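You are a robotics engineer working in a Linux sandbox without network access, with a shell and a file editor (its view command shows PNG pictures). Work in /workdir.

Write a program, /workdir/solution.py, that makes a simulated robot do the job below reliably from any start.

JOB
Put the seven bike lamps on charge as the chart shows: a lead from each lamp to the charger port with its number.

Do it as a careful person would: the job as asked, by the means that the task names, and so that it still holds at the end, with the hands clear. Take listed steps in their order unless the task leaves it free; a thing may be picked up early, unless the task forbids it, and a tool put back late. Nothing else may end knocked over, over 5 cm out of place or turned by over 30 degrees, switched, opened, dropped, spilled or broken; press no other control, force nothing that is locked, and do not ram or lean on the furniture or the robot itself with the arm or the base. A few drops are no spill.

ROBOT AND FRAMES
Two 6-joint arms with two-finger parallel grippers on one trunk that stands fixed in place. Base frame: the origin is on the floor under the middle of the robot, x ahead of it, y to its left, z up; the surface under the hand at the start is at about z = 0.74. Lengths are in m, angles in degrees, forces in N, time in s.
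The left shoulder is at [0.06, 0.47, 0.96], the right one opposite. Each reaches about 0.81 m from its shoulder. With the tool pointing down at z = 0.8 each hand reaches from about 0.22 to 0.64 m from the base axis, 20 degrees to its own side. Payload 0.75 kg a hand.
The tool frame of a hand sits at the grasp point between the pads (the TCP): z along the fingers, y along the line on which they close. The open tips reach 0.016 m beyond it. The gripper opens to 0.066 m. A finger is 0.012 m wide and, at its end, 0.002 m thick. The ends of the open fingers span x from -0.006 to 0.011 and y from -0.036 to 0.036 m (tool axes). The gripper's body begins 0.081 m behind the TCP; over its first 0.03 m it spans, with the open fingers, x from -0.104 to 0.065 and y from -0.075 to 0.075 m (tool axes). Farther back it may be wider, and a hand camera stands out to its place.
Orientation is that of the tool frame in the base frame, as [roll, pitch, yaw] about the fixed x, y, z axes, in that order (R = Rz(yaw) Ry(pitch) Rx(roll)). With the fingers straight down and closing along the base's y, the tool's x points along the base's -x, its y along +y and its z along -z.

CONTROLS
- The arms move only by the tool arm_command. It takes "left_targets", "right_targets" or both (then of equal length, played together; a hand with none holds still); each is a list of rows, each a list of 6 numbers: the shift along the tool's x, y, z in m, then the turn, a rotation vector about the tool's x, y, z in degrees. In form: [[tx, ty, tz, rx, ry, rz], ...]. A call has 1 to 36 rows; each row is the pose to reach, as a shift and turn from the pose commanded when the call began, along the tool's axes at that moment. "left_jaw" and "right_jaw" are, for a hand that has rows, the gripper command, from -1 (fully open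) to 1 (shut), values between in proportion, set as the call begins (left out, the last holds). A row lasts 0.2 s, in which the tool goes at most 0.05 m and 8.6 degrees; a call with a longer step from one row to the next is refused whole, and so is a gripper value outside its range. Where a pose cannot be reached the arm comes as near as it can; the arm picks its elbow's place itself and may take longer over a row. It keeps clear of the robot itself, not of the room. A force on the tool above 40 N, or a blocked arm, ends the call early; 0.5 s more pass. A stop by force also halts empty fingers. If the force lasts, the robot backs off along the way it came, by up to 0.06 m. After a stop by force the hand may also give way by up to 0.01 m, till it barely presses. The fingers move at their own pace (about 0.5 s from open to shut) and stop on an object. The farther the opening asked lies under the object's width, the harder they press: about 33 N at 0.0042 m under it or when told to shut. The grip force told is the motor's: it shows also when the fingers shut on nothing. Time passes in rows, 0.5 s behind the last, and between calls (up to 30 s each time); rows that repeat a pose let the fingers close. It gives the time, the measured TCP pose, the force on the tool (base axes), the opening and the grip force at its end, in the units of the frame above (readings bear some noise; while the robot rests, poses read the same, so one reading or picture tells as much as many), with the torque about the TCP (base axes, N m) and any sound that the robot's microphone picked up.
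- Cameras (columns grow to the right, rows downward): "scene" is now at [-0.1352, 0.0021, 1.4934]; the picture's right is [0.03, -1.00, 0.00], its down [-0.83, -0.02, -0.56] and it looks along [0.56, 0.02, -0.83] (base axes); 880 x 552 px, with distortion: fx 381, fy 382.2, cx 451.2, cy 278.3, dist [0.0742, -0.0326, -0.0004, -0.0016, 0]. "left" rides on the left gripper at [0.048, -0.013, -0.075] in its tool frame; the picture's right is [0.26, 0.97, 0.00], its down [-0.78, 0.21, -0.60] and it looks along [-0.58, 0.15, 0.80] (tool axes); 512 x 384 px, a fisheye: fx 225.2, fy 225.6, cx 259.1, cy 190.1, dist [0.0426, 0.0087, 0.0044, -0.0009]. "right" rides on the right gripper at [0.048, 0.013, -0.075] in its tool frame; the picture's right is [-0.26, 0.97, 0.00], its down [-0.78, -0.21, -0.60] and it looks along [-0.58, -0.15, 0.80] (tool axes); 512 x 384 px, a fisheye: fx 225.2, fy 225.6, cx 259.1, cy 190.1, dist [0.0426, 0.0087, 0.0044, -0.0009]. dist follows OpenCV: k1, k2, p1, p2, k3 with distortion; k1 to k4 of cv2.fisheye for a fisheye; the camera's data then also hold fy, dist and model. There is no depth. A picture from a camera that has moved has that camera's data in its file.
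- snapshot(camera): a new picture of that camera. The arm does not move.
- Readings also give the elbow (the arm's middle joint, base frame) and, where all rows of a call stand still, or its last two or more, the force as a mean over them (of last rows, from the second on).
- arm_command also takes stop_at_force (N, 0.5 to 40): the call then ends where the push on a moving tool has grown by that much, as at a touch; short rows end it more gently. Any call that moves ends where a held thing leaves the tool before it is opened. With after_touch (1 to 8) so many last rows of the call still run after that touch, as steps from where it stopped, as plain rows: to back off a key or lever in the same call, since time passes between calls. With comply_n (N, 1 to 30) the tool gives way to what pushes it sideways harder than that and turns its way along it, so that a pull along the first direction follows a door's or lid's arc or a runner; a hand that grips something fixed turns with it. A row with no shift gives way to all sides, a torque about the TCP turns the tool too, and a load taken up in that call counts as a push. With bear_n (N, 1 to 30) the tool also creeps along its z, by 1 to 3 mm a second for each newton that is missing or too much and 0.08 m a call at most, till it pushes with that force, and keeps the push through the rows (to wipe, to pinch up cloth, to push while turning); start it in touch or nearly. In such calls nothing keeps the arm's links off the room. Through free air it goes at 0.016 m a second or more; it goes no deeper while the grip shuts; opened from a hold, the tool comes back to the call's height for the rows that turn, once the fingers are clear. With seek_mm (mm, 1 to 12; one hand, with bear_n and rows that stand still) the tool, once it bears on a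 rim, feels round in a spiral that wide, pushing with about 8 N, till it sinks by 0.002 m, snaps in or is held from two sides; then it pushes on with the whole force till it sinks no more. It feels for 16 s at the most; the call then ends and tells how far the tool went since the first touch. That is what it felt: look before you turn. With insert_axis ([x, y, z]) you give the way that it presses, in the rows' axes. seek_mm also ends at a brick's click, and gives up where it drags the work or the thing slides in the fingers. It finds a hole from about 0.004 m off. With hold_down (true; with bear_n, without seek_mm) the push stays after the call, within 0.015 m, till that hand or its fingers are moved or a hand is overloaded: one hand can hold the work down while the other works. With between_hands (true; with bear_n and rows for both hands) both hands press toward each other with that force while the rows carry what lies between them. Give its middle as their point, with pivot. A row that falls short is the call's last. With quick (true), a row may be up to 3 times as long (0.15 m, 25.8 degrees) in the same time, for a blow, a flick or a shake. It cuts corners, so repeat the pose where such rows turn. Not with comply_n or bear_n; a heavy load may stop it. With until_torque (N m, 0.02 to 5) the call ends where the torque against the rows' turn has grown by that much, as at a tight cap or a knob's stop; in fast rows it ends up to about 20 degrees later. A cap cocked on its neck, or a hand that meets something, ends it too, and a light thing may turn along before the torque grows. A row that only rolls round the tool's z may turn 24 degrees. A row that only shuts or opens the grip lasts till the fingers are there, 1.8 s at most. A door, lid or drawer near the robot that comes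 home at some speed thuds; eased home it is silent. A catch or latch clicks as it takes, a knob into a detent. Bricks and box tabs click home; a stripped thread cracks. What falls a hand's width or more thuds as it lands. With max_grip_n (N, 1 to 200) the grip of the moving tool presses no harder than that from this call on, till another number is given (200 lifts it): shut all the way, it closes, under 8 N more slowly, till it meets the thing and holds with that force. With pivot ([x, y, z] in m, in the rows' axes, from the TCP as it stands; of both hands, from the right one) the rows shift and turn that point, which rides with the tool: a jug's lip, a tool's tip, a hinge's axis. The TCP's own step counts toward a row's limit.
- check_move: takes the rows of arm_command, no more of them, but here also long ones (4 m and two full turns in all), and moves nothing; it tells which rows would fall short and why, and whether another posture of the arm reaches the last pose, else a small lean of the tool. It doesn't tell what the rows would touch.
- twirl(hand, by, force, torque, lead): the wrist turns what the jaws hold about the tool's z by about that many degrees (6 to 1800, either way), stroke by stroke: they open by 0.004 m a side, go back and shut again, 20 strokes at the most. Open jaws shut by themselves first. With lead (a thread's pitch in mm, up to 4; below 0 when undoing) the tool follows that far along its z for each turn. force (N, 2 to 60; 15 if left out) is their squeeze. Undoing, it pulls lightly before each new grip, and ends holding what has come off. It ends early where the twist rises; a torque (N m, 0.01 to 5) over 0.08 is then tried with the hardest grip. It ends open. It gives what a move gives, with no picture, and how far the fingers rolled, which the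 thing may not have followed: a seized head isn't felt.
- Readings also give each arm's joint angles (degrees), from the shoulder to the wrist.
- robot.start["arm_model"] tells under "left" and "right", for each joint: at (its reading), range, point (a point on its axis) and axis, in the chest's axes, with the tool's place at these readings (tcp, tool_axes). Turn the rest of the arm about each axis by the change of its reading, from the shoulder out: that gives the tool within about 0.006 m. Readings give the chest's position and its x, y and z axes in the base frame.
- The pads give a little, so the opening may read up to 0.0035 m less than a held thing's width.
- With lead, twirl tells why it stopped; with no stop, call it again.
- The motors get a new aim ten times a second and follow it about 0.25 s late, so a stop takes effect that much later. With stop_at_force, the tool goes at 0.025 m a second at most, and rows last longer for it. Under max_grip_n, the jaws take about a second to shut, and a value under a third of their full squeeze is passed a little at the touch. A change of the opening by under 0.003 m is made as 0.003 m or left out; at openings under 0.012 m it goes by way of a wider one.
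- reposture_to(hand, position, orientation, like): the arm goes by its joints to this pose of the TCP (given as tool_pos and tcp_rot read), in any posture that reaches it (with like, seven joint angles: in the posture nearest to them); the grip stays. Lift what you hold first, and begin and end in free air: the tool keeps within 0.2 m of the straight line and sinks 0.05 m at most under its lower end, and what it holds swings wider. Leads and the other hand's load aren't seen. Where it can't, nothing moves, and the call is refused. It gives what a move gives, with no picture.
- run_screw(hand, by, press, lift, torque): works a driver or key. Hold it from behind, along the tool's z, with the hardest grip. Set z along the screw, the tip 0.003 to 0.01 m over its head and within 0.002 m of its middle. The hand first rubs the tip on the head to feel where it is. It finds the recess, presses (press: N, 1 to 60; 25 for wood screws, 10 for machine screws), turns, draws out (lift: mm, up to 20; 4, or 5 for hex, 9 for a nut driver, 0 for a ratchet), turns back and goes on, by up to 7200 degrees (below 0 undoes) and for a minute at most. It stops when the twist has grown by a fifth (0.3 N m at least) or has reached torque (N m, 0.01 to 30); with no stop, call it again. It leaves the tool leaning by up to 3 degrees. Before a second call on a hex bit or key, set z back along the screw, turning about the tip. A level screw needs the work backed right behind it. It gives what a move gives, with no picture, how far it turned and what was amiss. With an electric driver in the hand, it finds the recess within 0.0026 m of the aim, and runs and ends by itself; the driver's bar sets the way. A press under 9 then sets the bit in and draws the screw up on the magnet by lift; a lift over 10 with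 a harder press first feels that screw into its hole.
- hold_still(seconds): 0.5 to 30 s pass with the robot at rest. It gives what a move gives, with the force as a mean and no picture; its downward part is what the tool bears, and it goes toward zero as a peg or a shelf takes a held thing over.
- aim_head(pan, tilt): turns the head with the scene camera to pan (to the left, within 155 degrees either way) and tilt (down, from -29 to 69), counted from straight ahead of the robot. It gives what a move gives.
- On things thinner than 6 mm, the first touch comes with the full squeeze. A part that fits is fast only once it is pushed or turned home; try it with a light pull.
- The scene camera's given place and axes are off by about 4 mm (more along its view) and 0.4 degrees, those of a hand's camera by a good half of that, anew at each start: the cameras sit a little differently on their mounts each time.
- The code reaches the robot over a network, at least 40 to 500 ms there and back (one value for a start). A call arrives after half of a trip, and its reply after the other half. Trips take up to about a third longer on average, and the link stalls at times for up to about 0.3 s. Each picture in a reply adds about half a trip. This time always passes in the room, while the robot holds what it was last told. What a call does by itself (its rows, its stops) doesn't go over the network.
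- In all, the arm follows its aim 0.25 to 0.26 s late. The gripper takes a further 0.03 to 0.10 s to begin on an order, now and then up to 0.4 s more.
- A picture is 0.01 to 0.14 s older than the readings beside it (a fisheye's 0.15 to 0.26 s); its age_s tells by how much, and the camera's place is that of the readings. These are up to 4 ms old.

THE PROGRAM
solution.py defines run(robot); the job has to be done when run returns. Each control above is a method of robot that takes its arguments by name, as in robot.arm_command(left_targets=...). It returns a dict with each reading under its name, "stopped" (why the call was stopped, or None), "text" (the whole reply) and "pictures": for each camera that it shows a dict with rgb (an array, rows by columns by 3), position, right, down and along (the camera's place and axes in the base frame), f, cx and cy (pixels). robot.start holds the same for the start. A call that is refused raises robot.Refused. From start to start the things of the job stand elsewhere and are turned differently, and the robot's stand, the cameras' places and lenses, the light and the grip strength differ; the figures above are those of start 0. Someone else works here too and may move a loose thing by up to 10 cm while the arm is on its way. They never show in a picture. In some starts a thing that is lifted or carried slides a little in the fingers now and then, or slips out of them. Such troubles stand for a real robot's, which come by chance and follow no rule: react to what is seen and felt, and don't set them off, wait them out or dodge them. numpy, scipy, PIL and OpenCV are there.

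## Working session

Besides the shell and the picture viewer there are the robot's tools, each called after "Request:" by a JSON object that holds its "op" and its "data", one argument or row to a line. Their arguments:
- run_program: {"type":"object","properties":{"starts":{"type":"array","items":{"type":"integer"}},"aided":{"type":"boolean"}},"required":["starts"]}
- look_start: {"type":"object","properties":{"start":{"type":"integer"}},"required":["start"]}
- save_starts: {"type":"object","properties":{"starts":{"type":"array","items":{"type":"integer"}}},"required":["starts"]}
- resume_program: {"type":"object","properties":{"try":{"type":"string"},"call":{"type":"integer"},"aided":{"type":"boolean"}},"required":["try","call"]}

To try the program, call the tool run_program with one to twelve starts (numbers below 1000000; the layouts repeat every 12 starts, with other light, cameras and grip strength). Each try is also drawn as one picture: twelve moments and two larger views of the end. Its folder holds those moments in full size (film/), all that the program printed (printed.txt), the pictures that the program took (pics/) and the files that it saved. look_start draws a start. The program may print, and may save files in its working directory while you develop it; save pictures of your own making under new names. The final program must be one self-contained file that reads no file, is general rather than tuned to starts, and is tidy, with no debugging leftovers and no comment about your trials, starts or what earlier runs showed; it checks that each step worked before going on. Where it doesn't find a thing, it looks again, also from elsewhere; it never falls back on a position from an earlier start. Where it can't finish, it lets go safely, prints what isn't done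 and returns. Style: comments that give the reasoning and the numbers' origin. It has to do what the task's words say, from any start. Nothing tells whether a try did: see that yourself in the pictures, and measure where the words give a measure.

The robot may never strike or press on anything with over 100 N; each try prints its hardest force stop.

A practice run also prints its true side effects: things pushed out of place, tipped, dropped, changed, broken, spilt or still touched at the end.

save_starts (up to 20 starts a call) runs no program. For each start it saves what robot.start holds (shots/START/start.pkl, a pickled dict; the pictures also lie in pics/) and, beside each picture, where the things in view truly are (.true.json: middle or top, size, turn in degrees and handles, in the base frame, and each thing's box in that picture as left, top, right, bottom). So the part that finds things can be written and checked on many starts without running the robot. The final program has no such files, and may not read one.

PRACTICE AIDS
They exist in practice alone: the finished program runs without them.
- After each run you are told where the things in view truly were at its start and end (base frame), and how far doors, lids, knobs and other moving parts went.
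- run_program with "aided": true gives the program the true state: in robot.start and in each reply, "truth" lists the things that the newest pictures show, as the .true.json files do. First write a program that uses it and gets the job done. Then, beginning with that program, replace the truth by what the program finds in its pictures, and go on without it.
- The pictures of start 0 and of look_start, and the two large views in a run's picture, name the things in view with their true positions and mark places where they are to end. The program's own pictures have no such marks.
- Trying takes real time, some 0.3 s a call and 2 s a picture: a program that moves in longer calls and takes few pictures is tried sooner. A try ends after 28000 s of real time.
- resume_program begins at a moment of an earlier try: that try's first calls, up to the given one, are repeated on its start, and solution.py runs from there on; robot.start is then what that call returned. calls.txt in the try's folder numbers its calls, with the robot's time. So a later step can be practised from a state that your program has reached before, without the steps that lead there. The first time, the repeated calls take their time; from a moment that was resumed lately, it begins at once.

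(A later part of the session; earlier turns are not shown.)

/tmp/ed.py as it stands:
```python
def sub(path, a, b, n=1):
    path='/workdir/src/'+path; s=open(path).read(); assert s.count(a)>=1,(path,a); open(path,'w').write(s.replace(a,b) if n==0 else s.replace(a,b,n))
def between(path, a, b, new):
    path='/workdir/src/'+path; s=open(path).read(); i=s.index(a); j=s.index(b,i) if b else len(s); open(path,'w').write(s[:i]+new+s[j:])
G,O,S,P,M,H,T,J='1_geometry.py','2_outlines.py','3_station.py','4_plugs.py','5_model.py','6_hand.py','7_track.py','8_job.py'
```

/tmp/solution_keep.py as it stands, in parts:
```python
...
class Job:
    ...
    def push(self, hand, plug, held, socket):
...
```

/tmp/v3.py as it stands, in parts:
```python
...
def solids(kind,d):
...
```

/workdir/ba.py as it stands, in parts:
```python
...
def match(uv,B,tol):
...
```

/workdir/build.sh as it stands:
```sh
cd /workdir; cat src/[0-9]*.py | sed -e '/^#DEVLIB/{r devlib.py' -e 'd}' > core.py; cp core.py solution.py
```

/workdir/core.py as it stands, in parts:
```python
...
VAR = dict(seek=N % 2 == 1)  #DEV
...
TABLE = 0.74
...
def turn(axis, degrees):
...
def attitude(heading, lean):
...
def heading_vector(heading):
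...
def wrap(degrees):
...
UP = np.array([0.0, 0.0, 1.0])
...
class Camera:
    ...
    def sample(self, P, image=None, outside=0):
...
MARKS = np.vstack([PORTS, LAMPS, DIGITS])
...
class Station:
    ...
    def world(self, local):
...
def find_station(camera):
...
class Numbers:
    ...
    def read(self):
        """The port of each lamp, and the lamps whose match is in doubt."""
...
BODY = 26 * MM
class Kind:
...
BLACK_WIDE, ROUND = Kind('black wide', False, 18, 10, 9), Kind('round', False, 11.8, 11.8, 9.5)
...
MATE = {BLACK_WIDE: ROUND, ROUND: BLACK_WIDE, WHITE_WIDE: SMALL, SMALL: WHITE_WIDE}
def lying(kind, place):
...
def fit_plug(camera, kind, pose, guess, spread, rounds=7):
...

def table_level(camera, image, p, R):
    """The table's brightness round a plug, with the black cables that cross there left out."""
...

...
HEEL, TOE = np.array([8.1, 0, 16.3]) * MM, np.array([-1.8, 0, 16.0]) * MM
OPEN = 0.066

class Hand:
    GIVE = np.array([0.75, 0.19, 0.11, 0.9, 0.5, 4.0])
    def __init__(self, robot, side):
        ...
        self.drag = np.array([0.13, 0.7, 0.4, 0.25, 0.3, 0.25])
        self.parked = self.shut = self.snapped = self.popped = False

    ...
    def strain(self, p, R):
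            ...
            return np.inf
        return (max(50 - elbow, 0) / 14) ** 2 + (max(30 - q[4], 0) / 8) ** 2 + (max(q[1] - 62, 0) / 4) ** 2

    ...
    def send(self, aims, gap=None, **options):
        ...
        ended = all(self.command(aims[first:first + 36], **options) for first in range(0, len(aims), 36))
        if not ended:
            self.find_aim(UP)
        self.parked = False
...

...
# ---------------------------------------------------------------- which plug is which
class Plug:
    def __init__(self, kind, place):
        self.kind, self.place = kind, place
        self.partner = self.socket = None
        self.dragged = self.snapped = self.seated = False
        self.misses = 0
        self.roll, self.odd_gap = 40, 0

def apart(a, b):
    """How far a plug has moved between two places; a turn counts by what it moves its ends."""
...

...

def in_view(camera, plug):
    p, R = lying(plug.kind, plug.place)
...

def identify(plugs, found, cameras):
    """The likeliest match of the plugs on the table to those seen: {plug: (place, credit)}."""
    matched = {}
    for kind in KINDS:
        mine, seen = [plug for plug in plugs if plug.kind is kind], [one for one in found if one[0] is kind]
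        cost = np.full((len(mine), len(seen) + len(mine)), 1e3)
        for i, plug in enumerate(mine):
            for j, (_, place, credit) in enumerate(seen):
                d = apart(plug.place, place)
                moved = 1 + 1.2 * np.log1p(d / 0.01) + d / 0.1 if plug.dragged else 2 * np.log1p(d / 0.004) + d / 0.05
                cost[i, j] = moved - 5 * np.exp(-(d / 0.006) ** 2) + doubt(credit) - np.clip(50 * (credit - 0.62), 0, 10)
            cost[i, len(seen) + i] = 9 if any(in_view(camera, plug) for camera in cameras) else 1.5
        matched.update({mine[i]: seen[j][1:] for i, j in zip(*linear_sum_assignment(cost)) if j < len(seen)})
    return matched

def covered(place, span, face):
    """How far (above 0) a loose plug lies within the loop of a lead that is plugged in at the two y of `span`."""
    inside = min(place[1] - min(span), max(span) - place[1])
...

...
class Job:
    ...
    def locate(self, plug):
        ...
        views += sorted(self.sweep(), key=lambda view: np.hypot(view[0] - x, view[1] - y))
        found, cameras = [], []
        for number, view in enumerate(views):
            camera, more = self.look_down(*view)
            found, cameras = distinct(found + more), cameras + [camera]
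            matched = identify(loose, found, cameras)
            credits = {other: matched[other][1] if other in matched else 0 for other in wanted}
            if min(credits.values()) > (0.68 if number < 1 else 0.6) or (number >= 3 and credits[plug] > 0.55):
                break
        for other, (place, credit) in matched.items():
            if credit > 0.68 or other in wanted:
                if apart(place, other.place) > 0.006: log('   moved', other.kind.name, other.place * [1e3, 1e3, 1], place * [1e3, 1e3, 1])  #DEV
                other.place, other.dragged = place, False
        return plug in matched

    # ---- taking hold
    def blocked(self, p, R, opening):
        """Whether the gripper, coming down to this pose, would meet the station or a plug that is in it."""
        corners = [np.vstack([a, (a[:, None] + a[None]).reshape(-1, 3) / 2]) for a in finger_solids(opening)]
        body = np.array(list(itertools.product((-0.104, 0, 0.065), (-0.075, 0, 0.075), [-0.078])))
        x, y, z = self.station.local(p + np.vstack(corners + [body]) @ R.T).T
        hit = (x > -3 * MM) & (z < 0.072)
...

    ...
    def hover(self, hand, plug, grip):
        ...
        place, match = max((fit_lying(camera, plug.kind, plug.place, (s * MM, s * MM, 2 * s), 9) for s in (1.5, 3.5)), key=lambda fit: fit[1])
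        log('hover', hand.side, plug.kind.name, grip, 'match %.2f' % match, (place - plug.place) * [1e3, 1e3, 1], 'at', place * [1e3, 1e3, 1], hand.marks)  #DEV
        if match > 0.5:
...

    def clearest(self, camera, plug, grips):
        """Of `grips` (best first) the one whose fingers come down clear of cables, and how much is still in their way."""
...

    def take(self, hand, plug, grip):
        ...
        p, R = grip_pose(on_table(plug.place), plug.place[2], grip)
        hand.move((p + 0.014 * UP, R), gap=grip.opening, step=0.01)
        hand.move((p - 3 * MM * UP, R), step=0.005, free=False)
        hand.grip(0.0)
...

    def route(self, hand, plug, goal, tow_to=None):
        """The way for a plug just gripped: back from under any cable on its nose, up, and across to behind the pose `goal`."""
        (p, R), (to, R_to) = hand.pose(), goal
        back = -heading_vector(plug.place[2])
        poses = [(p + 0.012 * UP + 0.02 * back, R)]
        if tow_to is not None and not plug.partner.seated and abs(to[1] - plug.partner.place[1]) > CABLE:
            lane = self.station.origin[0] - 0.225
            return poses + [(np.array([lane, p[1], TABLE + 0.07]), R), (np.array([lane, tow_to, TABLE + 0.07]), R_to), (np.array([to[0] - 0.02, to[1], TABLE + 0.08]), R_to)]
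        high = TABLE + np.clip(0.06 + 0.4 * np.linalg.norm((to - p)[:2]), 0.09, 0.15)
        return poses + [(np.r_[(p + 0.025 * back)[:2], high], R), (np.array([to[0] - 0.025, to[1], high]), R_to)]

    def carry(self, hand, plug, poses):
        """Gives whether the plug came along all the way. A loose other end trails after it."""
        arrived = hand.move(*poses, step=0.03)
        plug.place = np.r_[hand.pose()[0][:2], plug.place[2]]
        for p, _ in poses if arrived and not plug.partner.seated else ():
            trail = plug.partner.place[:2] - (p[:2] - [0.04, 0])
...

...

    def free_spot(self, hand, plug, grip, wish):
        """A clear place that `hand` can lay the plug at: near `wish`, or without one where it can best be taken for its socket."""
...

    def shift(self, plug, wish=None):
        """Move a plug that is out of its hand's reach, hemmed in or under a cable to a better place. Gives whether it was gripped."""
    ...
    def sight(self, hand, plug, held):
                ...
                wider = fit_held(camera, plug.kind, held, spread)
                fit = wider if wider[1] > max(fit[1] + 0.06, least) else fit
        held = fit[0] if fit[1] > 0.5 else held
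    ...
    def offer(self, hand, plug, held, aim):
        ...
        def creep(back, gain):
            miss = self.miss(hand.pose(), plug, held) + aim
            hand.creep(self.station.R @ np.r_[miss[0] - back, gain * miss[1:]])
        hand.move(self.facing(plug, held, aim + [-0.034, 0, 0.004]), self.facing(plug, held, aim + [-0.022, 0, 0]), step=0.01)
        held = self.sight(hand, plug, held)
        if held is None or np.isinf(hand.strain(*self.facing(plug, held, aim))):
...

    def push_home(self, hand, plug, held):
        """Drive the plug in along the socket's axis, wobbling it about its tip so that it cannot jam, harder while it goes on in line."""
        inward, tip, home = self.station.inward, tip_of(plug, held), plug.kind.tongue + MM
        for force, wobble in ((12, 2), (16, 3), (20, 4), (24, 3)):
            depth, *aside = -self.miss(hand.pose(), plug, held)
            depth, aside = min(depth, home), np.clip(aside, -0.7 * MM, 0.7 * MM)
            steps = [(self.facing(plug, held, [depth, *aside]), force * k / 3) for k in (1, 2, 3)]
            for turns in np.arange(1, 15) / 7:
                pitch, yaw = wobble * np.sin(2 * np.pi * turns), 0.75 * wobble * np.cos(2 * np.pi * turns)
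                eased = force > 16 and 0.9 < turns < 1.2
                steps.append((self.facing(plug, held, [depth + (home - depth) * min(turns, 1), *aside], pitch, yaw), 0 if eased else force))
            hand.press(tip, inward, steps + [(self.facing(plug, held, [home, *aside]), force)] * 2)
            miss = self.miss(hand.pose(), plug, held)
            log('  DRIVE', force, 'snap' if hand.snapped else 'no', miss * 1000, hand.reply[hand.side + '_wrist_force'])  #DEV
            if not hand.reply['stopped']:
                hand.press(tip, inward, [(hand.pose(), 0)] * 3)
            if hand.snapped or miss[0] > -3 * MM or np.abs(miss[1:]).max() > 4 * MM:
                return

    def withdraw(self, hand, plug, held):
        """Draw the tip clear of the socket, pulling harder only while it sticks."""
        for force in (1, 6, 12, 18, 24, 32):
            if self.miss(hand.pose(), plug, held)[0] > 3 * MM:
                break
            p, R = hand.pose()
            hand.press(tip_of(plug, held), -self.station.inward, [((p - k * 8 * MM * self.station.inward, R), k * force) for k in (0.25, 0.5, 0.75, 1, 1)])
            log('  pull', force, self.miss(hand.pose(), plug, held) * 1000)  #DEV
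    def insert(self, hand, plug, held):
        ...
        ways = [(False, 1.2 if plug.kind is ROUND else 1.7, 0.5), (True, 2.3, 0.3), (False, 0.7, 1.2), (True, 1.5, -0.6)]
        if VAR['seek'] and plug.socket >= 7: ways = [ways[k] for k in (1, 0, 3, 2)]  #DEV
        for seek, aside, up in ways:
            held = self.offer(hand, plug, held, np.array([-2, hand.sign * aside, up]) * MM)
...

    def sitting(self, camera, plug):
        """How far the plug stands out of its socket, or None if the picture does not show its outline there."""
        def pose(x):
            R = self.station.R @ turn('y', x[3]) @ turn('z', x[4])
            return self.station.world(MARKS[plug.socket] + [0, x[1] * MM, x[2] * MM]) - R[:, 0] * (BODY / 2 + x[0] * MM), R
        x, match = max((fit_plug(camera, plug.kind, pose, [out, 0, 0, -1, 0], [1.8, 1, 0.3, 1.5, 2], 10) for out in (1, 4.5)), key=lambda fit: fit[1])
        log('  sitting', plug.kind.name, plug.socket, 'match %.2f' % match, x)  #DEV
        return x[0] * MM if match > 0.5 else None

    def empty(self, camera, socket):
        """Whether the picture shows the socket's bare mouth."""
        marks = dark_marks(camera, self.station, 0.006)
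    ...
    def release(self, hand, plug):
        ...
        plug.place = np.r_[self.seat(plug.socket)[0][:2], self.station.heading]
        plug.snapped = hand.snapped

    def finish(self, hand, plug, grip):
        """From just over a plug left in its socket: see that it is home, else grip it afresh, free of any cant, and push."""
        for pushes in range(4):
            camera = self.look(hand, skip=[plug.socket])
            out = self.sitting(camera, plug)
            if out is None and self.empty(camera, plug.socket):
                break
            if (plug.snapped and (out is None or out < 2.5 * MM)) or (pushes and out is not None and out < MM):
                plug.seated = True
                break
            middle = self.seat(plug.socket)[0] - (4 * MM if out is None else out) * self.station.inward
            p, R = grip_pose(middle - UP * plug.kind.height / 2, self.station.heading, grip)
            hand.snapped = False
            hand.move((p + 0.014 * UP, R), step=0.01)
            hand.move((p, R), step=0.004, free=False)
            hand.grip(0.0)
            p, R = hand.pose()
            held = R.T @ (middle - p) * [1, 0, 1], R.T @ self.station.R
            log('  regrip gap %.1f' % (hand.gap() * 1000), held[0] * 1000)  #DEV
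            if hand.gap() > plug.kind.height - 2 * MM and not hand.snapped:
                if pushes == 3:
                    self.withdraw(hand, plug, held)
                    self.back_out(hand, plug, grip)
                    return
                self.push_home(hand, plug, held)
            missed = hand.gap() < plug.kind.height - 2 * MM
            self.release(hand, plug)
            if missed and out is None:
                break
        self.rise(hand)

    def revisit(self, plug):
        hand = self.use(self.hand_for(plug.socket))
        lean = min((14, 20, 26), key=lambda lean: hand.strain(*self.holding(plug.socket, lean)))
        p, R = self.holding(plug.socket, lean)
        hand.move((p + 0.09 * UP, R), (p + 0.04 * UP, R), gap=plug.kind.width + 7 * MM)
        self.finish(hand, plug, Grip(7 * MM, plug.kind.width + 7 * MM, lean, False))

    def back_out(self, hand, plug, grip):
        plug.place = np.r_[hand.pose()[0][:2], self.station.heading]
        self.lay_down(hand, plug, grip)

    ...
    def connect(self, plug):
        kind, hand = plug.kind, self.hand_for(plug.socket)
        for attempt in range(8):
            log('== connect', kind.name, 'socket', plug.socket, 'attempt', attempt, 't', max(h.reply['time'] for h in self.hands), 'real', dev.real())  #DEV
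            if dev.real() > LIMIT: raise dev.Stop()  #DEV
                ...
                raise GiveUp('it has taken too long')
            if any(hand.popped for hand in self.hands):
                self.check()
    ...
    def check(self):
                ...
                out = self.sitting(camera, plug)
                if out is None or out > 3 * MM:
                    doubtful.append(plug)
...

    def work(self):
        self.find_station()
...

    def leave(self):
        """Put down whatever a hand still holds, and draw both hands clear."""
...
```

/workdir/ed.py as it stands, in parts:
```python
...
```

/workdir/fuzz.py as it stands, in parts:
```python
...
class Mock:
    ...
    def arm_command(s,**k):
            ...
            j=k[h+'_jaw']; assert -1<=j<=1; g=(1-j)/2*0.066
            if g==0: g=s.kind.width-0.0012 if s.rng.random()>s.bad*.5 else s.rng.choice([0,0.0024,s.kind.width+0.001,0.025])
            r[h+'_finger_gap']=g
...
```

View /tmp/a.png

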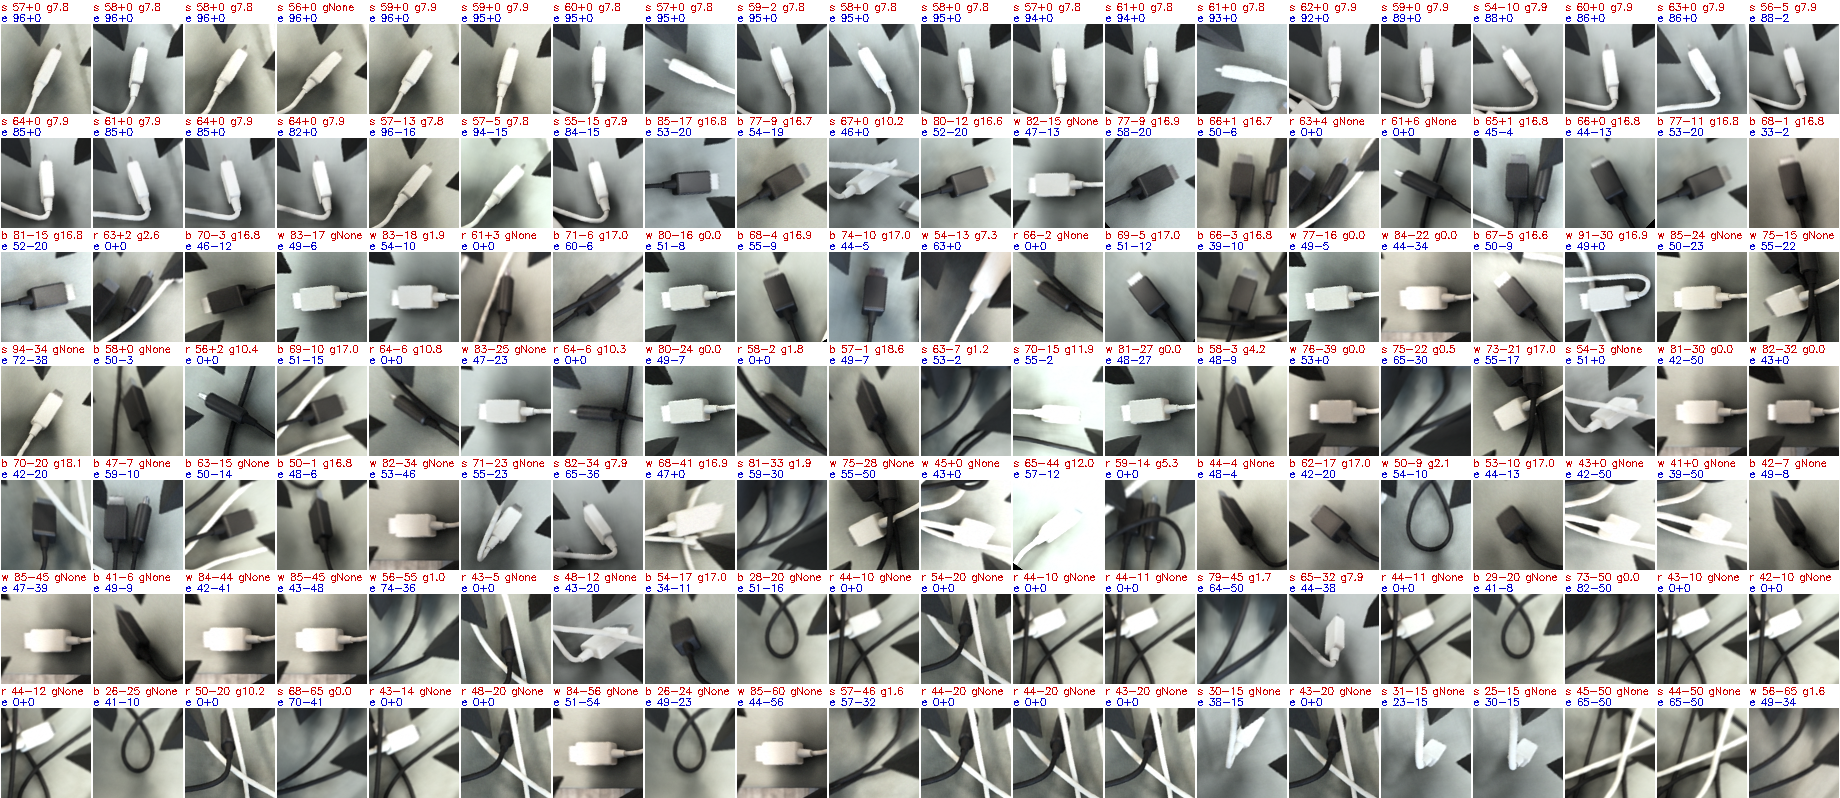

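```bash
cd /workdir && cat > /tmp/e2.py <<'EOF'
from ed import *
sub(P,'''def table_level(''','''def fit_resting(camera, kind, place):
    """Like fit_lying, for a plug that its cable props up or has rolled over: [x, y, heading, pitch, roll] and the match."""
    def pose(x):
        R = turn('z', x[2]) @ turn('y', x[3]) @ turn('x', x[4])
        return np.array([x[0], x[1], TABLE - min((solid @ R[2]).min() for solid in (kind.solids[0], kind.nose))]), R
    starts = itertools.product((0, 18), (0, 45, 90, -45) if kind.on_edge else (0,))
    return max((fit_plug(camera, kind, pose, [*place, *tilt], (2.5 * MM, 2.5 * MM, 6, 8, 15), 10) for tilt in starts), key=lambda fit: fit[1])

def table_level(''')
EOF
python /tmp/e2.py && sh build.sh && cat > hv.py <<'EOF'
import re,pickle,numpy as np,ds,core as C,cv2,time
MM=1e-3; K={k.name:k for k in C.KINDS}; rows=[]
for s in range(66,78):
    log=open('runs/018_start%d/log.txt'%s).read().split('\n')
    for e,c,st in ds.pictures(C,s,want=lambda e:any(t.startswith('hover') for t in e['lines'])):
        t=[t for t in e['lines'] if t.startswith('hover')][0]
        kind=[k for n,k in K.items() if n in t][0]
        d,at=[np.array(a.split(),float) for a in re.search(r'match \S+ \[(.*?)\] at \[(.*?)\]',t).groups()]
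        place=(at-d)*[MM,MM,1]
        n=[i for i,l in enumerate(log) if l[5:].strip()==t][0]; gap=None
        for l in log[n+1:n+8]:
            if ' take ' in l: gap=float(l.split()[-1]); break
            if 'connect' in l or 'shift' in l or 'view' in l: break
        r=dict(s=s,call=e['call'],kind=kind.name,gap=gap,crop=ds.crop(c,place,90,0.036))
        r['flat']=max((C.fit_lying(c,kind,place,(k*MM,k*MM,2*k),9) for k in (1.5,3.5)),key=lambda f:f[1])
        r['free']=C.fit_resting(c,kind,place)
        rows.append(r)
pickle.dump(rows,open('data/hv.pkl','wb'))
EOF
time python hv.py && cat > hv2.py <<'EOF'
import pickle,numpy as np,core as C,ds,cv2
R=pickle.load(open('data/hv.pkl','rb')); K={k.name:k for k in C.KINDS}
good=[r for r in R if r['flat'][1]>0.72]
print('gain on good',np.percentile([r['free'][1]-r['flat'][1] for r in good],[0,10,50,90,97,100]).round(2).tolist())
l=sorted([r for r in R if (r['flat'][1]<0.6 or r['free'][1]-r['flat'][1]>0.05) and not (r['gap'] and 7.5<r['gap']<8.1)],key=lambda r:-r['free'][1])
ims=[]
for r in l[:140]:
    im=cv2.copyMakeBorder(r['crop'],24,0,1,1,cv2.BORDER_CONSTANT,value=(255,255,255)); cv2.putText(im,'%s %d>%d g%s'%(r['kind'][0],r['flat'][1]*100,r['free'][1]*100,r['gap']),(1,10),0,0.33,(200,0,0),1); cv2.putText(im,'p%d r%d'%(*r['free'][0][3:],),(1,21),0,0.33,(0,0,200),1); ims.append(im)
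print(len(l)); ds.sheet(ims,20)
print([ (int(r['free'][0][4]),round(r['free'][1],2)) for r in R if r['gap'] and 7.5<r['gap']<8.1])
EOF
python hv2.py
```

```text
gain on good [-0.06, -0.0, 0.0, 0.09, 0.13, 0.16]
151
[(61, np.float32(0.96)), (95, np.float32(0.97)), (-54, np.float32(0.95)), (103, np.float32(0.97)), (-51, np.float32(0.97)), (-60, np.float32(0.95)), (99, np.float32(0.97)), (100, np.float32(0.97)), (89, np.float32(0.96)), (90, np.float32(0.96)), (92, np.float32(0.95)), (90, np.float32(0.96)), (89, np.float32(0.97)), (90, np.float32(0.97)), (90, np.float32(0.95)), (91, np.float32(0.94)), (92, np.float32(0.95)), (92, np.float32(0.95)), (91, np.float32(0.96)), (90, np.float32(0.96)), (92, np.float32(0.96)), (93, np.float32(0.96)), (91, np.float32(0.97)), (88, np.float32(0.96)), (73, np.float32(0.93)), (88, np.float32(0.97)), (87, np.float32(0.93)), (104, np.float32(0.93)), (88, np.float32(0.95)), (103, np.float32(0.92)), (88, np.float32(0.96)), (101, np.float32(0.93)), (91, np.float32(0.94)), (100, np.float32(0.92)), (-68, np.float32(0.92)), (98, np.float32(0.93)), (-54, np.float32(0.91)), (104, np.float32(0.94)), (95, np.float32(0.94)), (92, np.float32(0.93)), (89, np.float32(0.94)), (-80, np.float32(0.95)), (93, np.float32(0.94))]
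real	0m38.549s
user	0m38.199s
sys	0m0.453s
```

View /tmp/a.png

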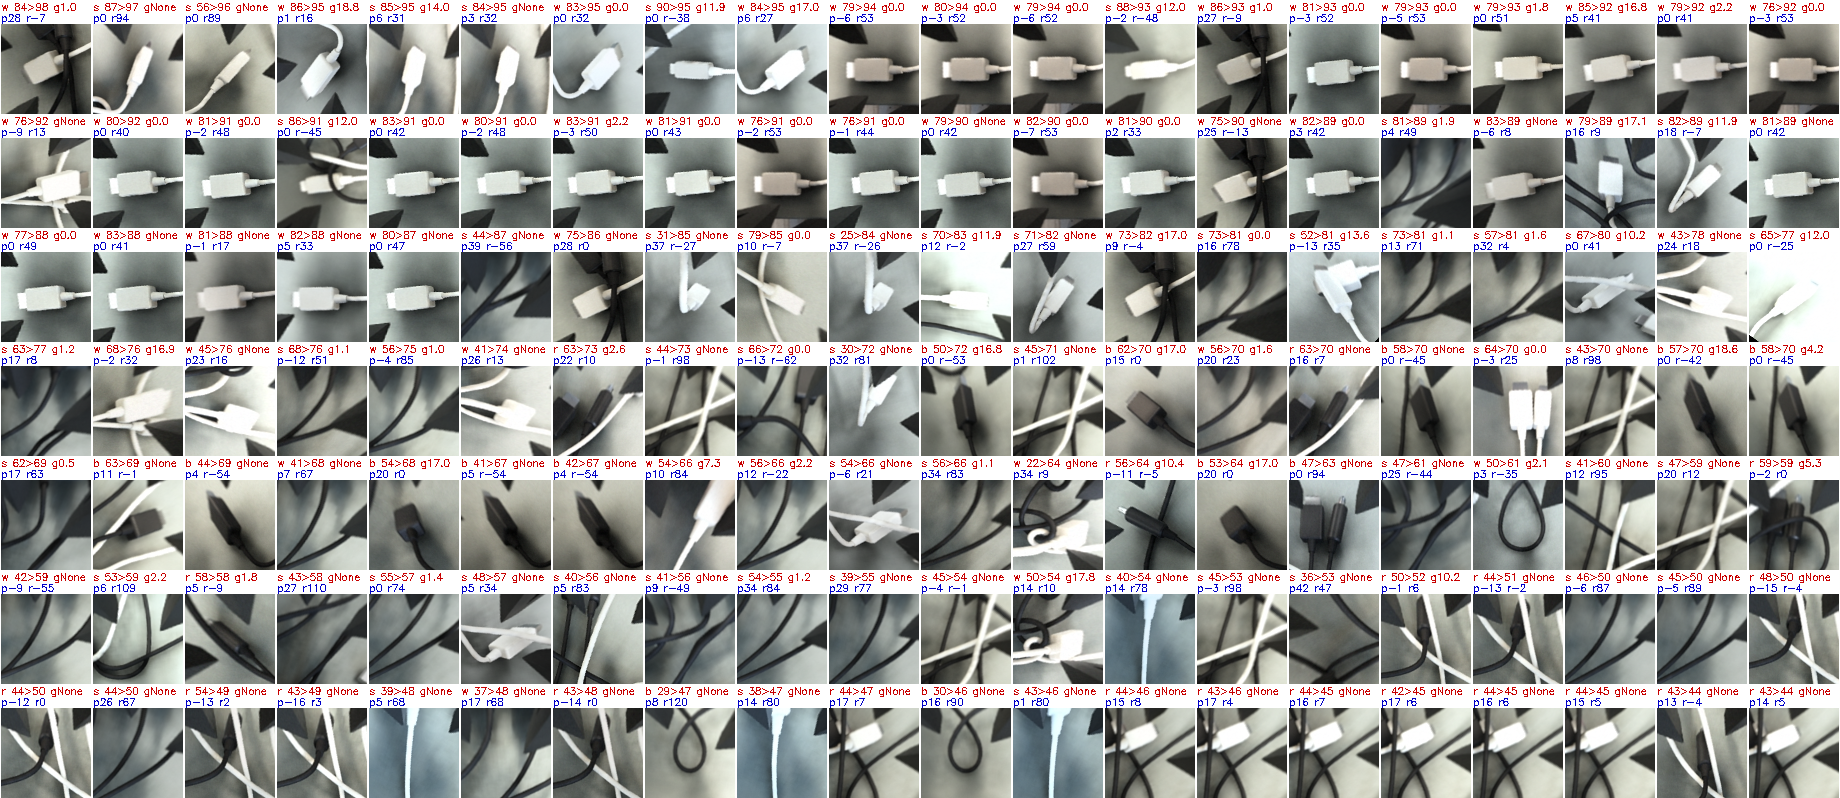

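```bash
cd /workdir && cat > /tmp/e3.py <<'EOF'
from ed import *
# ---- perception helpers
between(P,'def fit_resting','def table_level','''def resting(kind, x):
    """The pose of a plug that its cable props up or has rolled over, from [x, y, heading, pitch, roll]."""
    R = turn('z', x[2]) @ turn('y', x[3]) @ turn('x', x[4])
    return np.array([x[0], x[1], TABLE - min((solid @ R[2]).min() for solid in (kind.solids[0], kind.nose))]), R

def fit_resting(camera, kind, place):
    starts = itertools.product((0, 18), (0, 45, 90, -45) if kind.on_edge else (0,))
    return max((fit_plug(camera, kind, functools.partial(resting, kind), [*place, *tilt], (2.5 * MM, 2.5 * MM, 6, 8, 15), 10) for tilt in starts), key=lambda fit: fit[1])

''')
# ---- tracking
between(T,'class Plug:','def apart','''class Plug:
    def __init__(self, kind, place):
        self.kind, self.place, self.pitch = kind, place, 0
        self.partner = self.socket = None
        self.dragged = self.snapped = self.seated = False
        self.refuted = []
        self.misses = self.topples = 0

''')
between(T,'def identify','def covered','''def identify(plugs, found, cameras):
    """The likeliest match of the plugs on the table to the things seen: {plug: sighting}."""
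    things, readings = gather(found), {}
    cost = np.full((len(plugs), len(things) + len(plugs)), 1e3)
    for i, plug in enumerate(plugs):
        for j, thing in enumerate(things):
            one = next((one for one in thing if one.kind is plug.kind), None)
            if one:
                credit = one.credit - 0.5 * max(thing[0].credit - one.credit, 0) - 0.08 * sum(apart(one.place, place) < 0.012 for place in plug.refuted)
                d = apart(plug.place, one.place)
                moved = 1 + 1.2 * np.log1p(d / 0.01) + d / 0.1 if plug.dragged else 2 * np.log1p(d / 0.004) + d / 0.05
                cost[i, j] = moved - 5 * np.exp(-(d / 0.006) ** 2) + doubt(credit) - np.clip(50 * (credit - 0.62), 0, 10)
                readings[i, j] = one._replace(credit=credit)
        cost[i, len(things) + i] = 9 if in_view(cameras, plug) else 1.5
    return {plugs[i]: readings[i, j] for i, j in zip(*linear_sum_assignment(cost)) if j < len(things)}

''')
between(T,'def in_view','def identify','''def in_view(cameras, plug):
    p, R = lying(plug.kind, plug.place)
    ends = p + np.outer([-0.03, 0, 0.025], R[:, 0])
    return any(np.linalg.norm((p - camera.p)[:2]) < 0.8 * (camera.p[2] - TABLE) and camera.sample(ends[None], camera.clear).min() > 0.5 for camera in cameras)

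''')
# ---- hand
sub(H,"OPEN = 0.066\n","OPEN = 0.066\nCASING = np.array(list(itertools.product((-0.104, 0, 0.065), (-0.075, 0, 0.075), [-0.078])))\n")
sub(H,"        return (max(50 - elbow, 0) / 14) ** 2 + (max(30 - q[4], 0) / 8) ** 2 + (max(q[1] - 62, 0) / 4) ** 2",
"        casing = p + CASING @ R.T\n        near = np.max((0.175 - casing[:, 0]) * (casing[:, 2] < 0.98), initial=0)\n        return (max(50 - elbow, 0) / 14) ** 2 + (max(30 - q[4], 0) / 8) ** 2 + (max(q[1] - 62, 0) / 4) ** 2 + (near / 0.005) ** 2")
# ---- job
sub(J,"        body = np.array(list(itertools.product((-0.104, 0, 0.065), (-0.075, 0, 0.075), [-0.078])))\n","")
sub(J,"corners + [body]","corners + [CASING]")
between(J,"        found, cameras = [], []\n        for number, view in enumerate(views):","    # ---- taking hold",'''        found, cameras = [], []
        for number, view in enumerate(views):
            camera, more = self.look_down(*view)
            if plug.dragged and plug.kind.on_edge:
                more += [sighting(camera, plug.kind, one.place, True) for one in distinct(more) if one.kind.white == plug.kind.white]
            found, cameras = found + more, cameras + [camera]
            matched = identify(loose, found, cameras)
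            credits = {other: matched[other].credit if other in matched else 0 for other in wanted}
            if min(credits.values()) > (0.68 if number < 1 else 0.6) or (number >= 3 and credits[plug] > 0.55):
                break
        for other, (_, place, credit) in matched.items():
            if other is plug or (credit > (0.55 if other in wanted else 0.68) and (in_view(cameras, other) or apart(place, other.place) < 0.12)):
                if apart(place, other.place) > 0.006: log('   moved', other.kind.name, other.place * [1e3, 1e3, 1], place * [1e3, 1e3, 1], '%.2f' % credit)  #DEV
                other.place, other.dragged = place, other.dragged and credit < 0.68
        return plug in matched

''')
between(J,"        log('hover', hand.side","    def clearest",'''        x = np.r_[place, 0, 0]
        if match < 0.65:
            tilted, better = fit_resting(camera, plug.kind, plug.place)
            x, match = (tilted, better) if better > max(match + 0.08, 0.62) else (x, match)
        log('hover', hand.side, plug.kind.name, grip, 'match %.2f' % match, (x[:3] - plug.place) * [1e3, 1e3, 1], 'at', x[:3] * [1e3, 1e3, 1], x[3:], hand.marks)  #DEV
        if match > 0.5:
            plug.place, plug.pitch = x[:3], x[3]
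            return camera
        self.refute(plug)
        self.rise(hand)

    def refute(self, plug):
        """The plug is not where it seemed to be: it may be anywhere now, and what looks like it there counts for less."""
        plug.refuted.append(plug.place)
        plug.dragged = True

''')
between(J,"        hand.move((p + 0.014 * UP, R), gap=grip.opening, step=0.01)\n        hand.move((p - 3","    def route",'''        for ahead in (0, 8 * MM, 16 * MM):
            opening = min(grip.opening + 2 * ahead, OPEN)
            hand.move((p + [ahead, 0, 0.014], R), gap=opening, step=0.01)
            hand.move((p + [ahead, 0, -3 * MM], R), step=0.005, free=False)
            if not hand.fell_short:
                break
        hand.grip(0.0)
        hand.snapped = plug.snapped = False
        (at, axes), gap = hand.pose(), hand.gap()
        log('take', 'off', R.T @ (at - p) * 1000, 'dz %.1f' % ((at - p)[2] * 1000), 'gap %.1f' % (gap * 1000))  #DEV
        mistaken = MATE[kind].fits(gap) and grip.toe > -BODY / 2
        if mistaken or not 1.5 * MM < gap < kind.width + 3.5 * MM:
            for _ in range(3 if mistaken else 1):
                self.refute(plug)
            self.let_go(hand, opening)
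            return None
        height = (at + axes @ HEEL)[2] - TABLE
        middle = resting(kind, [*plug.place, plug.pitch, 0])[0]
        held = axes.T @ (middle - at + UP * (height if height < 2 * MM else 0)) * [1, 0, 1]
        lean = np.degrees(np.arctan2(axes[2, 0], axes[2, 2])) % 360 - 180
        plug.partner.dragged = plug.dragged = True
        plug.refuted = []
        return held, attitude(0, lean).T @ turn('z', 180 * grip.backward) @ turn('y', plug.pitch)

''')
sub(H,"        self.parked = self.shut = self.snapped = self.popped = False","        self.parked = self.shut = self.snapped = self.popped = self.fell_short = False")
sub(H,"        if not ended:\n            self.find_aim(UP)","        self.fell_short = 'out of reach' in self.reply['text']\n        if not ended:\n            self.find_aim(UP)")
between(J,"    def route(","    def carry(",'''    def route(self, hand, plug, goal, tow_to=None):
        """The way for a plug just gripped: back from under any cable on its nose, up, and across to behind the pose `goal`."""
        (p, R), (to, R_to) = hand.pose(), goal
        back, far = -heading_vector(plug.place[2]), np.linalg.norm((to - p)[:2])
        poses = [(p + 0.012 * UP + 0.02 * back, R)]
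        if tow_to is None and far > 0.16:
            high = TABLE + 0.25
            return poses + [(np.r_[(p + 0.025 * back)[:2], high], R), (np.array([to[0] - 0.08, to[1], high]), R_to), (np.array([to[0] - 0.09, to[1], TABLE + 0.13]), R_to)]
        if tow_to is not None and not plug.partner.seated and abs(to[1] - plug.partner.place[1]) > CABLE:
            face = self.station.origin[0]
            lane = [(np.array([face - 0.225, p[1], TABLE + 0.07]), R), (np.array([face - (0.2 if tow_to == to[1] else 0.16), tow_to, TABLE + 0.07]), R_to)]
            return poses + lane + [(np.array([to[0] - 0.02, to[1], TABLE + 0.08]), R_to)]
        high = TABLE + np.clip(0.06 + 0.4 * far, 0.09, 0.15)
        return poses + [(np.r_[(p + 0.025 * back)[:2], high], R), (np.array([to[0] - 0.025, to[1], high]), R_to)]

''')
between(J,"    def free_spot(","    def shift(",'''    def free_spot(self, hand, plug, grip, wish, stretch):
        """A clear place that `hand` can lay the plug at: near `wish`, or without one where it can best be taken for its socket."""
        busy = self.busy.copy()
        for other in self.plugs():
            if other is not plug and not other.seated:
                busy[np.linalg.norm(self.floor[..., :2] - other.place[:2], axis=-1) < 0.02] = 1
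        busy[np.linalg.norm(self.floor[..., :2] - plug.place[:2], axis=-1) < 0.025] *= 0.4
        crowd = cv2.blur(busy, (17, 23)) + cv2.blur(busy, (31, 41))
        anchor, side = plug.partner.place, np.sign(MARKS[plug.socket, 1] - MARKS[plug.partner.socket, 1])
        keep_side = not plug.partner.seated and side * (plug.place[1] - anchor[1]) > 0
        twins = [other.place for other in self.plugs() if other is not plug and other.kind is plug.kind and not other.seated]
        spots = []
        for i, j in itertools.product(range(50, 131, 6), range(35, 530, 6)):
            x, y = self.floor[i, j, :2]
            step, length = np.hypot(x - plug.place[0], y - plug.place[1]), np.hypot(x - anchor[0], y - anchor[1])
            cost = 25 * crowd[i, j] + 100 * max(x - self.station.origin[0] + 0.08, 0) + 100 * keep_side * max(0.04 - side * (y - anchor[1]), 0) \\
                + 60 * plug.partner.seated * max(length - 0.28, 0) + 40 * stretch * max((0.26 if plug.partner.seated else 0.33) - length, 0) \\
                + sum(60 * max(0.07 - np.hypot(x - twin[0], y - twin[1]), 0) for twin in twins) \\
                + (8 * step + 100 * max(0.03 - step, 0) if wish is None else np.hypot(25 * (x - wish[0]), 90 * (y - wish[1])))
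            taut, away = np.clip((length - 0.24) / 0.1, 0, 1), np.degrees(np.arctan2(y - anchor[1], x - anchor[0]))
            spots += [(cost + abs(swing) / 12 + taut * max(abs(wrap(away - swing)) - 55, 0) / 7, np.array([x, y, swing])) for swing in (0, 35, -35, 70, -70)]
        best, taker = (np.inf, plug.place), self.hand_for(plug.socket)
        for cost, place in sorted(spots, key=lambda spot: spot[0]):
            if cost >= best[0]:
                break
            cost += 0.5 * hand.strain(*grip_pose(on_table(place), place[2], grip))
            for swing in (0, 30, -30) if wish is None else ():
                if cost < best[0]:
                    cost += 0.6 * min(self.lean_for(taker, plug.kind, place + [0.01, 0, swing], plug.socket)[0], 25)
            if cost < best[0]:
                best = cost, place
        log('spot', '%.1f' % best[0], best[1] * [1e3, 1e3, 1], wish)  #DEV
        return best[1]

    def topple(self, hand, plug):
        """Tip over a flat plug that stands on its edge between the fingers, by drawing one of them across its top."""
        kind, (p, R) = plug.kind, hand.pose()
        plug.topples += 1
        aside, floor = R[:, 1] * (-1) ** plug.topples, np.r_[p[:2], TABLE - (R @ HEEL)[2]]
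        hand.grip(kind.height + 10 * MM)
        hand.move((floor + 0.8 * kind.width * UP, R), step=0.004)
        hand.move((floor + (kind.width + 9 * MM) * aside + (kind.height + MM) * UP, R), step=0.004, free=False)
        log('   tip', plug.topples, (hand.pose()[0] - floor) * 1000)  #DEV
        hand.grip(kind.height + 10 * MM)
        self.rise(hand)

    def lay_down(self, hand, plug, grip, wish=None):
        """Set the held plug down at a free spot, or, if it snags on the way there, under the hand."""
        kind = plug.kind
        on_edge = kind.on_edge and grip.toe > -BODY / 2 and kind.on_edge.fits(hand.gap())
        if hand.gap() > 1.5 * MM:
            place = self.free_spot(hand, plug, grip, wish, stretch=bool(on_edge and wish is None))
            p, R = grip_pose(on_table(place), place[2], grip)
            if self.carry(hand, plug, self.route(hand, plug, (p, R), p[1] if wish is None else None) + [(p + 0.02 * UP, R)]):
                plug.place = place
            else:
                at, R = hand.pose()
                p = np.array([min(at[0], self.station.origin[0] - 0.07), at[1], p[2]])
            if hand.gap() > 1.5 * MM:
                hand.move((p + MM * UP, R), step=0.006, free=False)
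        if on_edge and hand.gap() > 1.5 * MM:
            self.topple(hand, plug)
        else:
            self.let_go(hand, min(max(hand.gap(), kind.height) + 8 * MM, OPEN))
        plug.dragged = True
        self.robot.snapshot(camera='scene')  #DEV

''')
sub(J,"                fit = wider if wider[1] > max(fit[1] + 0.06, least) else fit","                fit = wider if wider[1] > (0.5 if fit[1] < 0.35 else max(fit[1] + 0.06, least)) else fit")
between(J,"    def push_home(","    def withdraw(",'''    def push_home(self, hand, plug, held):
        """Drive the plug in along the socket's axis, wobbling it about its tip so that it cannot jam, harder while it goes on in line."""
        miss = self.miss(hand.pose(), plug, held)
        aside, level = np.clip(-miss[1:], -0.7 * MM, 0.7 * MM)
        up = level
        for force, wobble in ((11, 2), (14, 2), (17, 3), (20, 3), (23, 4), (26, 3)):
            depth = min(-miss[0], plug.kind.tongue + 2 * MM)
            steps = [(self.facing(plug, held, [depth, aside, up]), force * share) for share in (0.4, 0.7)]
            for share in np.arange(1, 8) / 7:
                pitch, yaw = wobble * np.sin(2 * np.pi * share), 0.75 * wobble * np.cos(2 * np.pi * share)
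                steps.append((self.facing(plug, held, [depth + 2.5 * MM * share, aside, up], pitch, yaw), force))
            hand.press(tip_of(plug, held), self.station.inward, steps + [(self.facing(plug, held, [depth + 2.5 * MM, aside, up]), force)])
            miss = self.miss(hand.pose(), plug, held)
            log('  DRIVE', force, 'snap' if hand.snapped else 'no', miss * 1000, hand.reply[hand.side + '_wrist_force'], 'up %.1f' % (up * 1000))  #DEV
            if hand.snapped or (force > 11 and miss[0] > -3 * MM) or np.abs(miss[1:]).max() > 4 * MM:
                break
            up = np.clip(up + 0.8 * (miss[2] + level), -3 * MM, 4 * MM)
        if not hand.reply['stopped']:
            hand.press(tip_of(plug, held), self.station.inward, [(hand.pose(), 0)] * 3)

    def sticks(self, hand, plug, held):
        """Whether a plug that has not snapped home is in far enough to stay when let go."""
        depth, aside, up = -self.miss(hand.pose(), plug, held)
        return depth > (4 if plug.socket < 7 else 5.5) * MM and abs(aside) < 1.5 * MM and abs(up) < 6 * MM

''')
sub(J,"        if VAR['seek'] and plug.socket >= 7: ways = [ways[k] for k in (1, 0, 3, 2)]  #DEV\n","        if VAR['seek'] and plug.kind is ROUND: ways = [ways[k] for k in (1, 0, 3, 2)]  #DEV\n")
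sub(J,'''            miss = self.miss(hand.pose(), plug, held)
            if -miss[0] > max(plug.kind.tongue - 5 * MM, 3 * MM) and abs(miss[1]) < 1.5 * MM and abs(miss[2]) < 6 * MM:
                return True
''','''            if self.sticks(hand, plug, held):
                return True
''')
between(J,"    def sitting(","    def empty(",'''    def sitting(self, camera, plug):
        """How far the plug's farther corner stands out of its socket, or None if the picture does not show its outline there."""
        def pose(x):
            R = self.station.R @ turn('y', x[3]) @ turn('z', x[4])
            return self.station.world(MARKS[plug.socket] + [0, x[1] * MM, x[2] * MM]) - R[:, 0] * (BODY / 2 + x[0] * MM), R
        fits = [fit_plug(camera, plug.kind, pose, [out, 0, 0, -1, yaw], [1.8, 1, 0.3, 1.5, 2.5], 10) for out, yaw in ((1, 0), (4.5, 0), (3.5, 9), (3.5, -9))]
        x, match = max(fits, key=lambda fit: fit[1] - 0.004 * abs(fit[0][4]))
        log('  sitting', plug.kind.name, plug.socket, 'match %.2f' % match, x)  #DEV
        return x[0] * MM + 0.015 * np.radians(max(abs(x[4]) - 2, 0)) if match > 0.5 else None

''')
between(J,"    def finish(","    def revisit(",'''    def finish(self, hand, plug, grip):
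        """From just over a plug left in its socket: see that it is home, else grip it afresh, free of any cant, and push."""
        lower = 0
        for pushes in range(4):
            camera = self.look(hand, skip=[plug.socket])
            out = self.sitting(camera, plug)
            if out is None and self.empty(camera, plug.socket):
                break
            if out is None:
                plug.seated = plug.snapped and (hand.snapped or pushes > 0)
            else:
                plug.seated = out < (2.5 if hand.snapped else 1.8 if plug.snapped else 1 if pushes else -np.inf) * MM
            if plug.seated:
                break
            middle = self.seat(plug.socket)[0] - (4 * MM if out is None else min(out, plug.kind.tongue)) * self.station.inward
            p, R = grip_pose(middle - UP * (plug.kind.height / 2 + lower), self.station.heading, grip)
            hand.snapped = False
            hand.move((p + 0.014 * UP, R), step=0.01)
            hand.move((p, R), step=0.004, free=False)
            hand.grip(0.0)
            p, R = hand.pose()
            held = R.T @ (middle - lower * UP - p) * [1, 0, 1], R.T @ self.station.R
            log('  regrip gap %.1f' % (hand.gap() * 1000), held[0] * 1000)  #DEV
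            if hand.gap() < plug.kind.height - 2 * MM:
                lower += 6 * MM
            elif not hand.snapped:
                if pushes < 3 and not lower:
                    self.push_home(hand, plug, held)
                if lower or pushes == 3 or not (hand.snapped or self.sticks(hand, plug, held)):
                    self.withdraw(hand, plug, held)
                    self.back_out(hand, plug, grip)
                    return
            self.release(hand, plug)
            if lower > (0 if out is None else 12 * MM):
                break
        self.rise(hand)

''')
sub(J,"        plug.snapped = hand.snapped\n","        plug.snapped |= hand.snapped\n")
sub(J,"        self.finish(hand, plug, Grip(7 * MM, plug.kind.width + 7 * MM, lean, False))","        hand.snapped = False\n        self.finish(hand, plug, Grip(7 * MM, plug.kind.width + 7 * MM, lean, False))")
sub(J,"                if out is None or out > 3 * MM:","                if out is None or out > 2.2 * MM:")
sub(J,"    def back_out(self, hand, plug, grip):\n","    def back_out(self, hand, plug, grip):\n        plug.snapped = False\n")
sub(J,"        kind, hand = plug.kind, self.hand_for(plug.socket)\n        for attempt in range(8):","        kind, hand = plug.kind, self.hand_for(plug.socket)\n        plug.refuted, patience = [], plug.topples + 3\n        for attempt in range(8):")
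sub(J,"            if any(hand.popped for hand in self.hands):","            if plug.topples > patience:\n                break\n            if any(hand.popped for hand in self.hands):")
between(J,"    def work(self):","    def leave(",'''    def attempt(self, step, *things):
        """A step that fails is put off: after the other plugs have been moved it often goes well."""
        try:
            step(*things)
        except GiveUp as reason:
            print('Put off:', reason)
            log('PUT OFF', reason)  #DEV

    def work(self):
        self.find_station()
        self.survey()
        for _ in range(4):
            tried = []
            for lead in iter(lambda: self.next_lead(tried), None):
                tried.append(lead)
                if not self.late():
                    self.attempt(self.make_room, lead)
                for plug in self.in_order(lead):
                    self.attempt(self.connect, plug)
            self.check()
            if len(self.seated()) == 14 or self.late():
                return

''')
EOF
python /tmp/e3.py && sh build.sh && grep -n "sitting" runs/018_start7[0-7]/log.txt | awk '{print}' | grep -B0 -A0 "wide 0" | cut -c1-140 | head -40
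```

```text
runs/018_start70/log.txt:64: 110   sitting black wide 0 match 0.80 [-0.2  0.2  0.  -0.9 -0. ]
--
runs/018_start70/log.txt:355: 543   sitting black wide 0 match 0.43 [-0.2 -0.8  0.1 -0.9 -1.1]
--
runs/018_start70/log.txt:363: 552   sitting black wide 0 match 0.77 [ 0.2  0.1  0.  -1.  -0.4]
--
runs/018_start70/log.txt:415: 637   sitting black wide 0 match 0.47 [ 0.1  0.2  0.1 -0.9 -1. ]
--
runs/018_start70/log.txt:421: 643   sitting black wide 0 match 0.76 [ 0.4  0.4 -0.  -1.1 -0.2]
--
runs/018_start70/log.txt:464: 694   sitting black wide 0 match 0.44 [ 0.  -0.   0.1 -0.8 -0.8]
--
runs/018_start70/log.txt:472: 705   sitting black wide 0 match 0.75 [ 0.4  0.2  0.  -0.9 -0.2]
--
runs/018_start70/log.txt:500: 741   sitting black wide 0 match 0.36 [-0.3 -1.4  0.1 -0.9 -0.7]
--
runs/018_start70/log.txt:506: 747   sitting black wide 0 match 0.74 [ 0.5  0.3  0.  -1.1 -0.3]
--
runs/018_start71/log.txt:113: 187   sitting black wide 0 match 0.75 [ 0.5  0.2  0.  -1.1  0.3]
--
runs/018_start71/log.txt:450: 674   sitting black wide 0 match 0.80 [ 0.3  0.4  0.  -0.9 -0.6]
--
runs/018_start71/log.txt:526: 773   sitting black wide 0 match 0.79 [ 0.4  0.5  0.  -0.9 -1. ]
--
runs/018_start72/log.txt:85: 128   sitting black wide 0 match 0.81 [ 0.6  0.1 -0.  -1.2  0.9]
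--
runs/018_start72/log.txt:412: 624   sitting black wide 0 match 0.46 [ 0.1 -0.4  0.1 -0.7 -2.3]
--
runs/018_start72/log.txt:420: 633   sitting black wide 0 match 0.79 [ 0.5  0.6 -0.  -0.8 -2.2]
--
runs/018_start73/log.txt:63: 103   sitting black wide 0 match 0.81 [ 0.3  0.1 -0.  -1.1  0.9]
--
runs/018_start73/log.txt:396: 557   sitting black wide 0 match 0.37 [-0.1 -0.7  0.1 -1.1 -1.7]
--
runs/018_start73/log.txt:402: 563   sitting black wide 0 match 0.77 [ 0.4  0.3  0.  -1.  -0.5]
--
runs/018_start73/log.txt:442: 619   sitting black wide 0 match 0.41 [ 0.4  0.8  0.1 -0.9 -2.2]
--
runs/018_start73/log.txt:448: 625   sitting black wide 0 match 0.78 [ 0.6  0.2  0.  -1.  -0.6]
--
```

```bash
cd /workdir && cat > /tmp/e4.py <<'EOF'
from ed import *
sub(H,"(casing[:, 2] < 0.98)","(casing[:, 2] < 0.88)")
sub(J,"face - (0.2 if tow_to == to[1] else 0.16)","min(face - 0.16, to[0] - 0.02)")
between(J,"            high = TABLE + 0.25\n","        if tow_to is not None and not","""            for high in TABLE + np.array([0.25, 0.2, 0.15]):
                over = [(np.r_[(p + 0.025 * back)[:2], high], R), (np.array([to[0] - 0.08, to[1], high]), R_to), (np.array([to[0] - 0.09, to[1], TABLE + 0.13]), R_to)]
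                if all(np.isfinite(hand.strain(*pose)) for pose in over):
                    return poses + over
""")
between(J,"        for ahead in (0, 8 * MM, 16 * MM):","        hand.grip(0.0)\n        hand.snapped = plug","""        for aside in (0, 8 * MM, 16 * MM):
            opening, down = min(grip.opening + 2 * aside, OPEN), p + aside * np.sign(R[0, 1]) * R[:, 1]
            hand.move((down + 0.014 * UP, R), gap=opening, step=0.01)
            hand.move((down - 3 * MM * UP, R), step=0.005, free=False)
            if not (hand.fell_short and p[0] < 0.3):
                break
""")
sub(J,"  #DEV\n        hand.grip(kind.height + 10 * MM)\n        self.rise(hand)","  #DEV\n        self.rise(hand)")
EOF
python /tmp/e4.py && sh build.sh && sed -i 's/rng.choice(\[0,0.0024,/rng.choice([0,0.0024,s.kind.height-0.0012,0.0105,/' fuzz.py && time python fuzz.py 0 6 2>&1 | tail -50
```

```text
All seven lamps are on charge.
sim 577 {'seek': False} real 9
seed 0 bad 0 calls 295 sim 577
  cpu 9
Put off: a small flat plug was not found again
All seven lamps are on charge.
sim 700 {'seek': False} real 20
seed 1 bad 0.2 calls 355 sim 701
  cpu 11
Put off: a white wide plug was not found again
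All seven lamps are on charge.
sim 1293 {'seek': False} real 32
seed 2 bad 0.5 calls 649 sim 1294
  cpu 12
All seven lamps are on charge.
sim 583 {'seek': False} real 42
seed 3 bad 0 calls 297 sim 583
  cpu 11
All seven lamps are on charge.
sim 654 {'seek': False} real 49
seed 4 bad 0.2 calls 332 sim 654
  cpu 7
Put off: a black wide plug was not found again
Put off: a white wide plug was not found again
Put off: a small flat plug was not found again
Put off: a small flat plug was not found again
Put off: a white wide plug would not go in
All seven lamps are on charge.
sim 1867 {'seek': False} real 97
seed 5 bad 0.5 calls 932 sim 1867
  cpu 48
real	1m37.660s
user	1m37.699s
sys	0m0.111s
```

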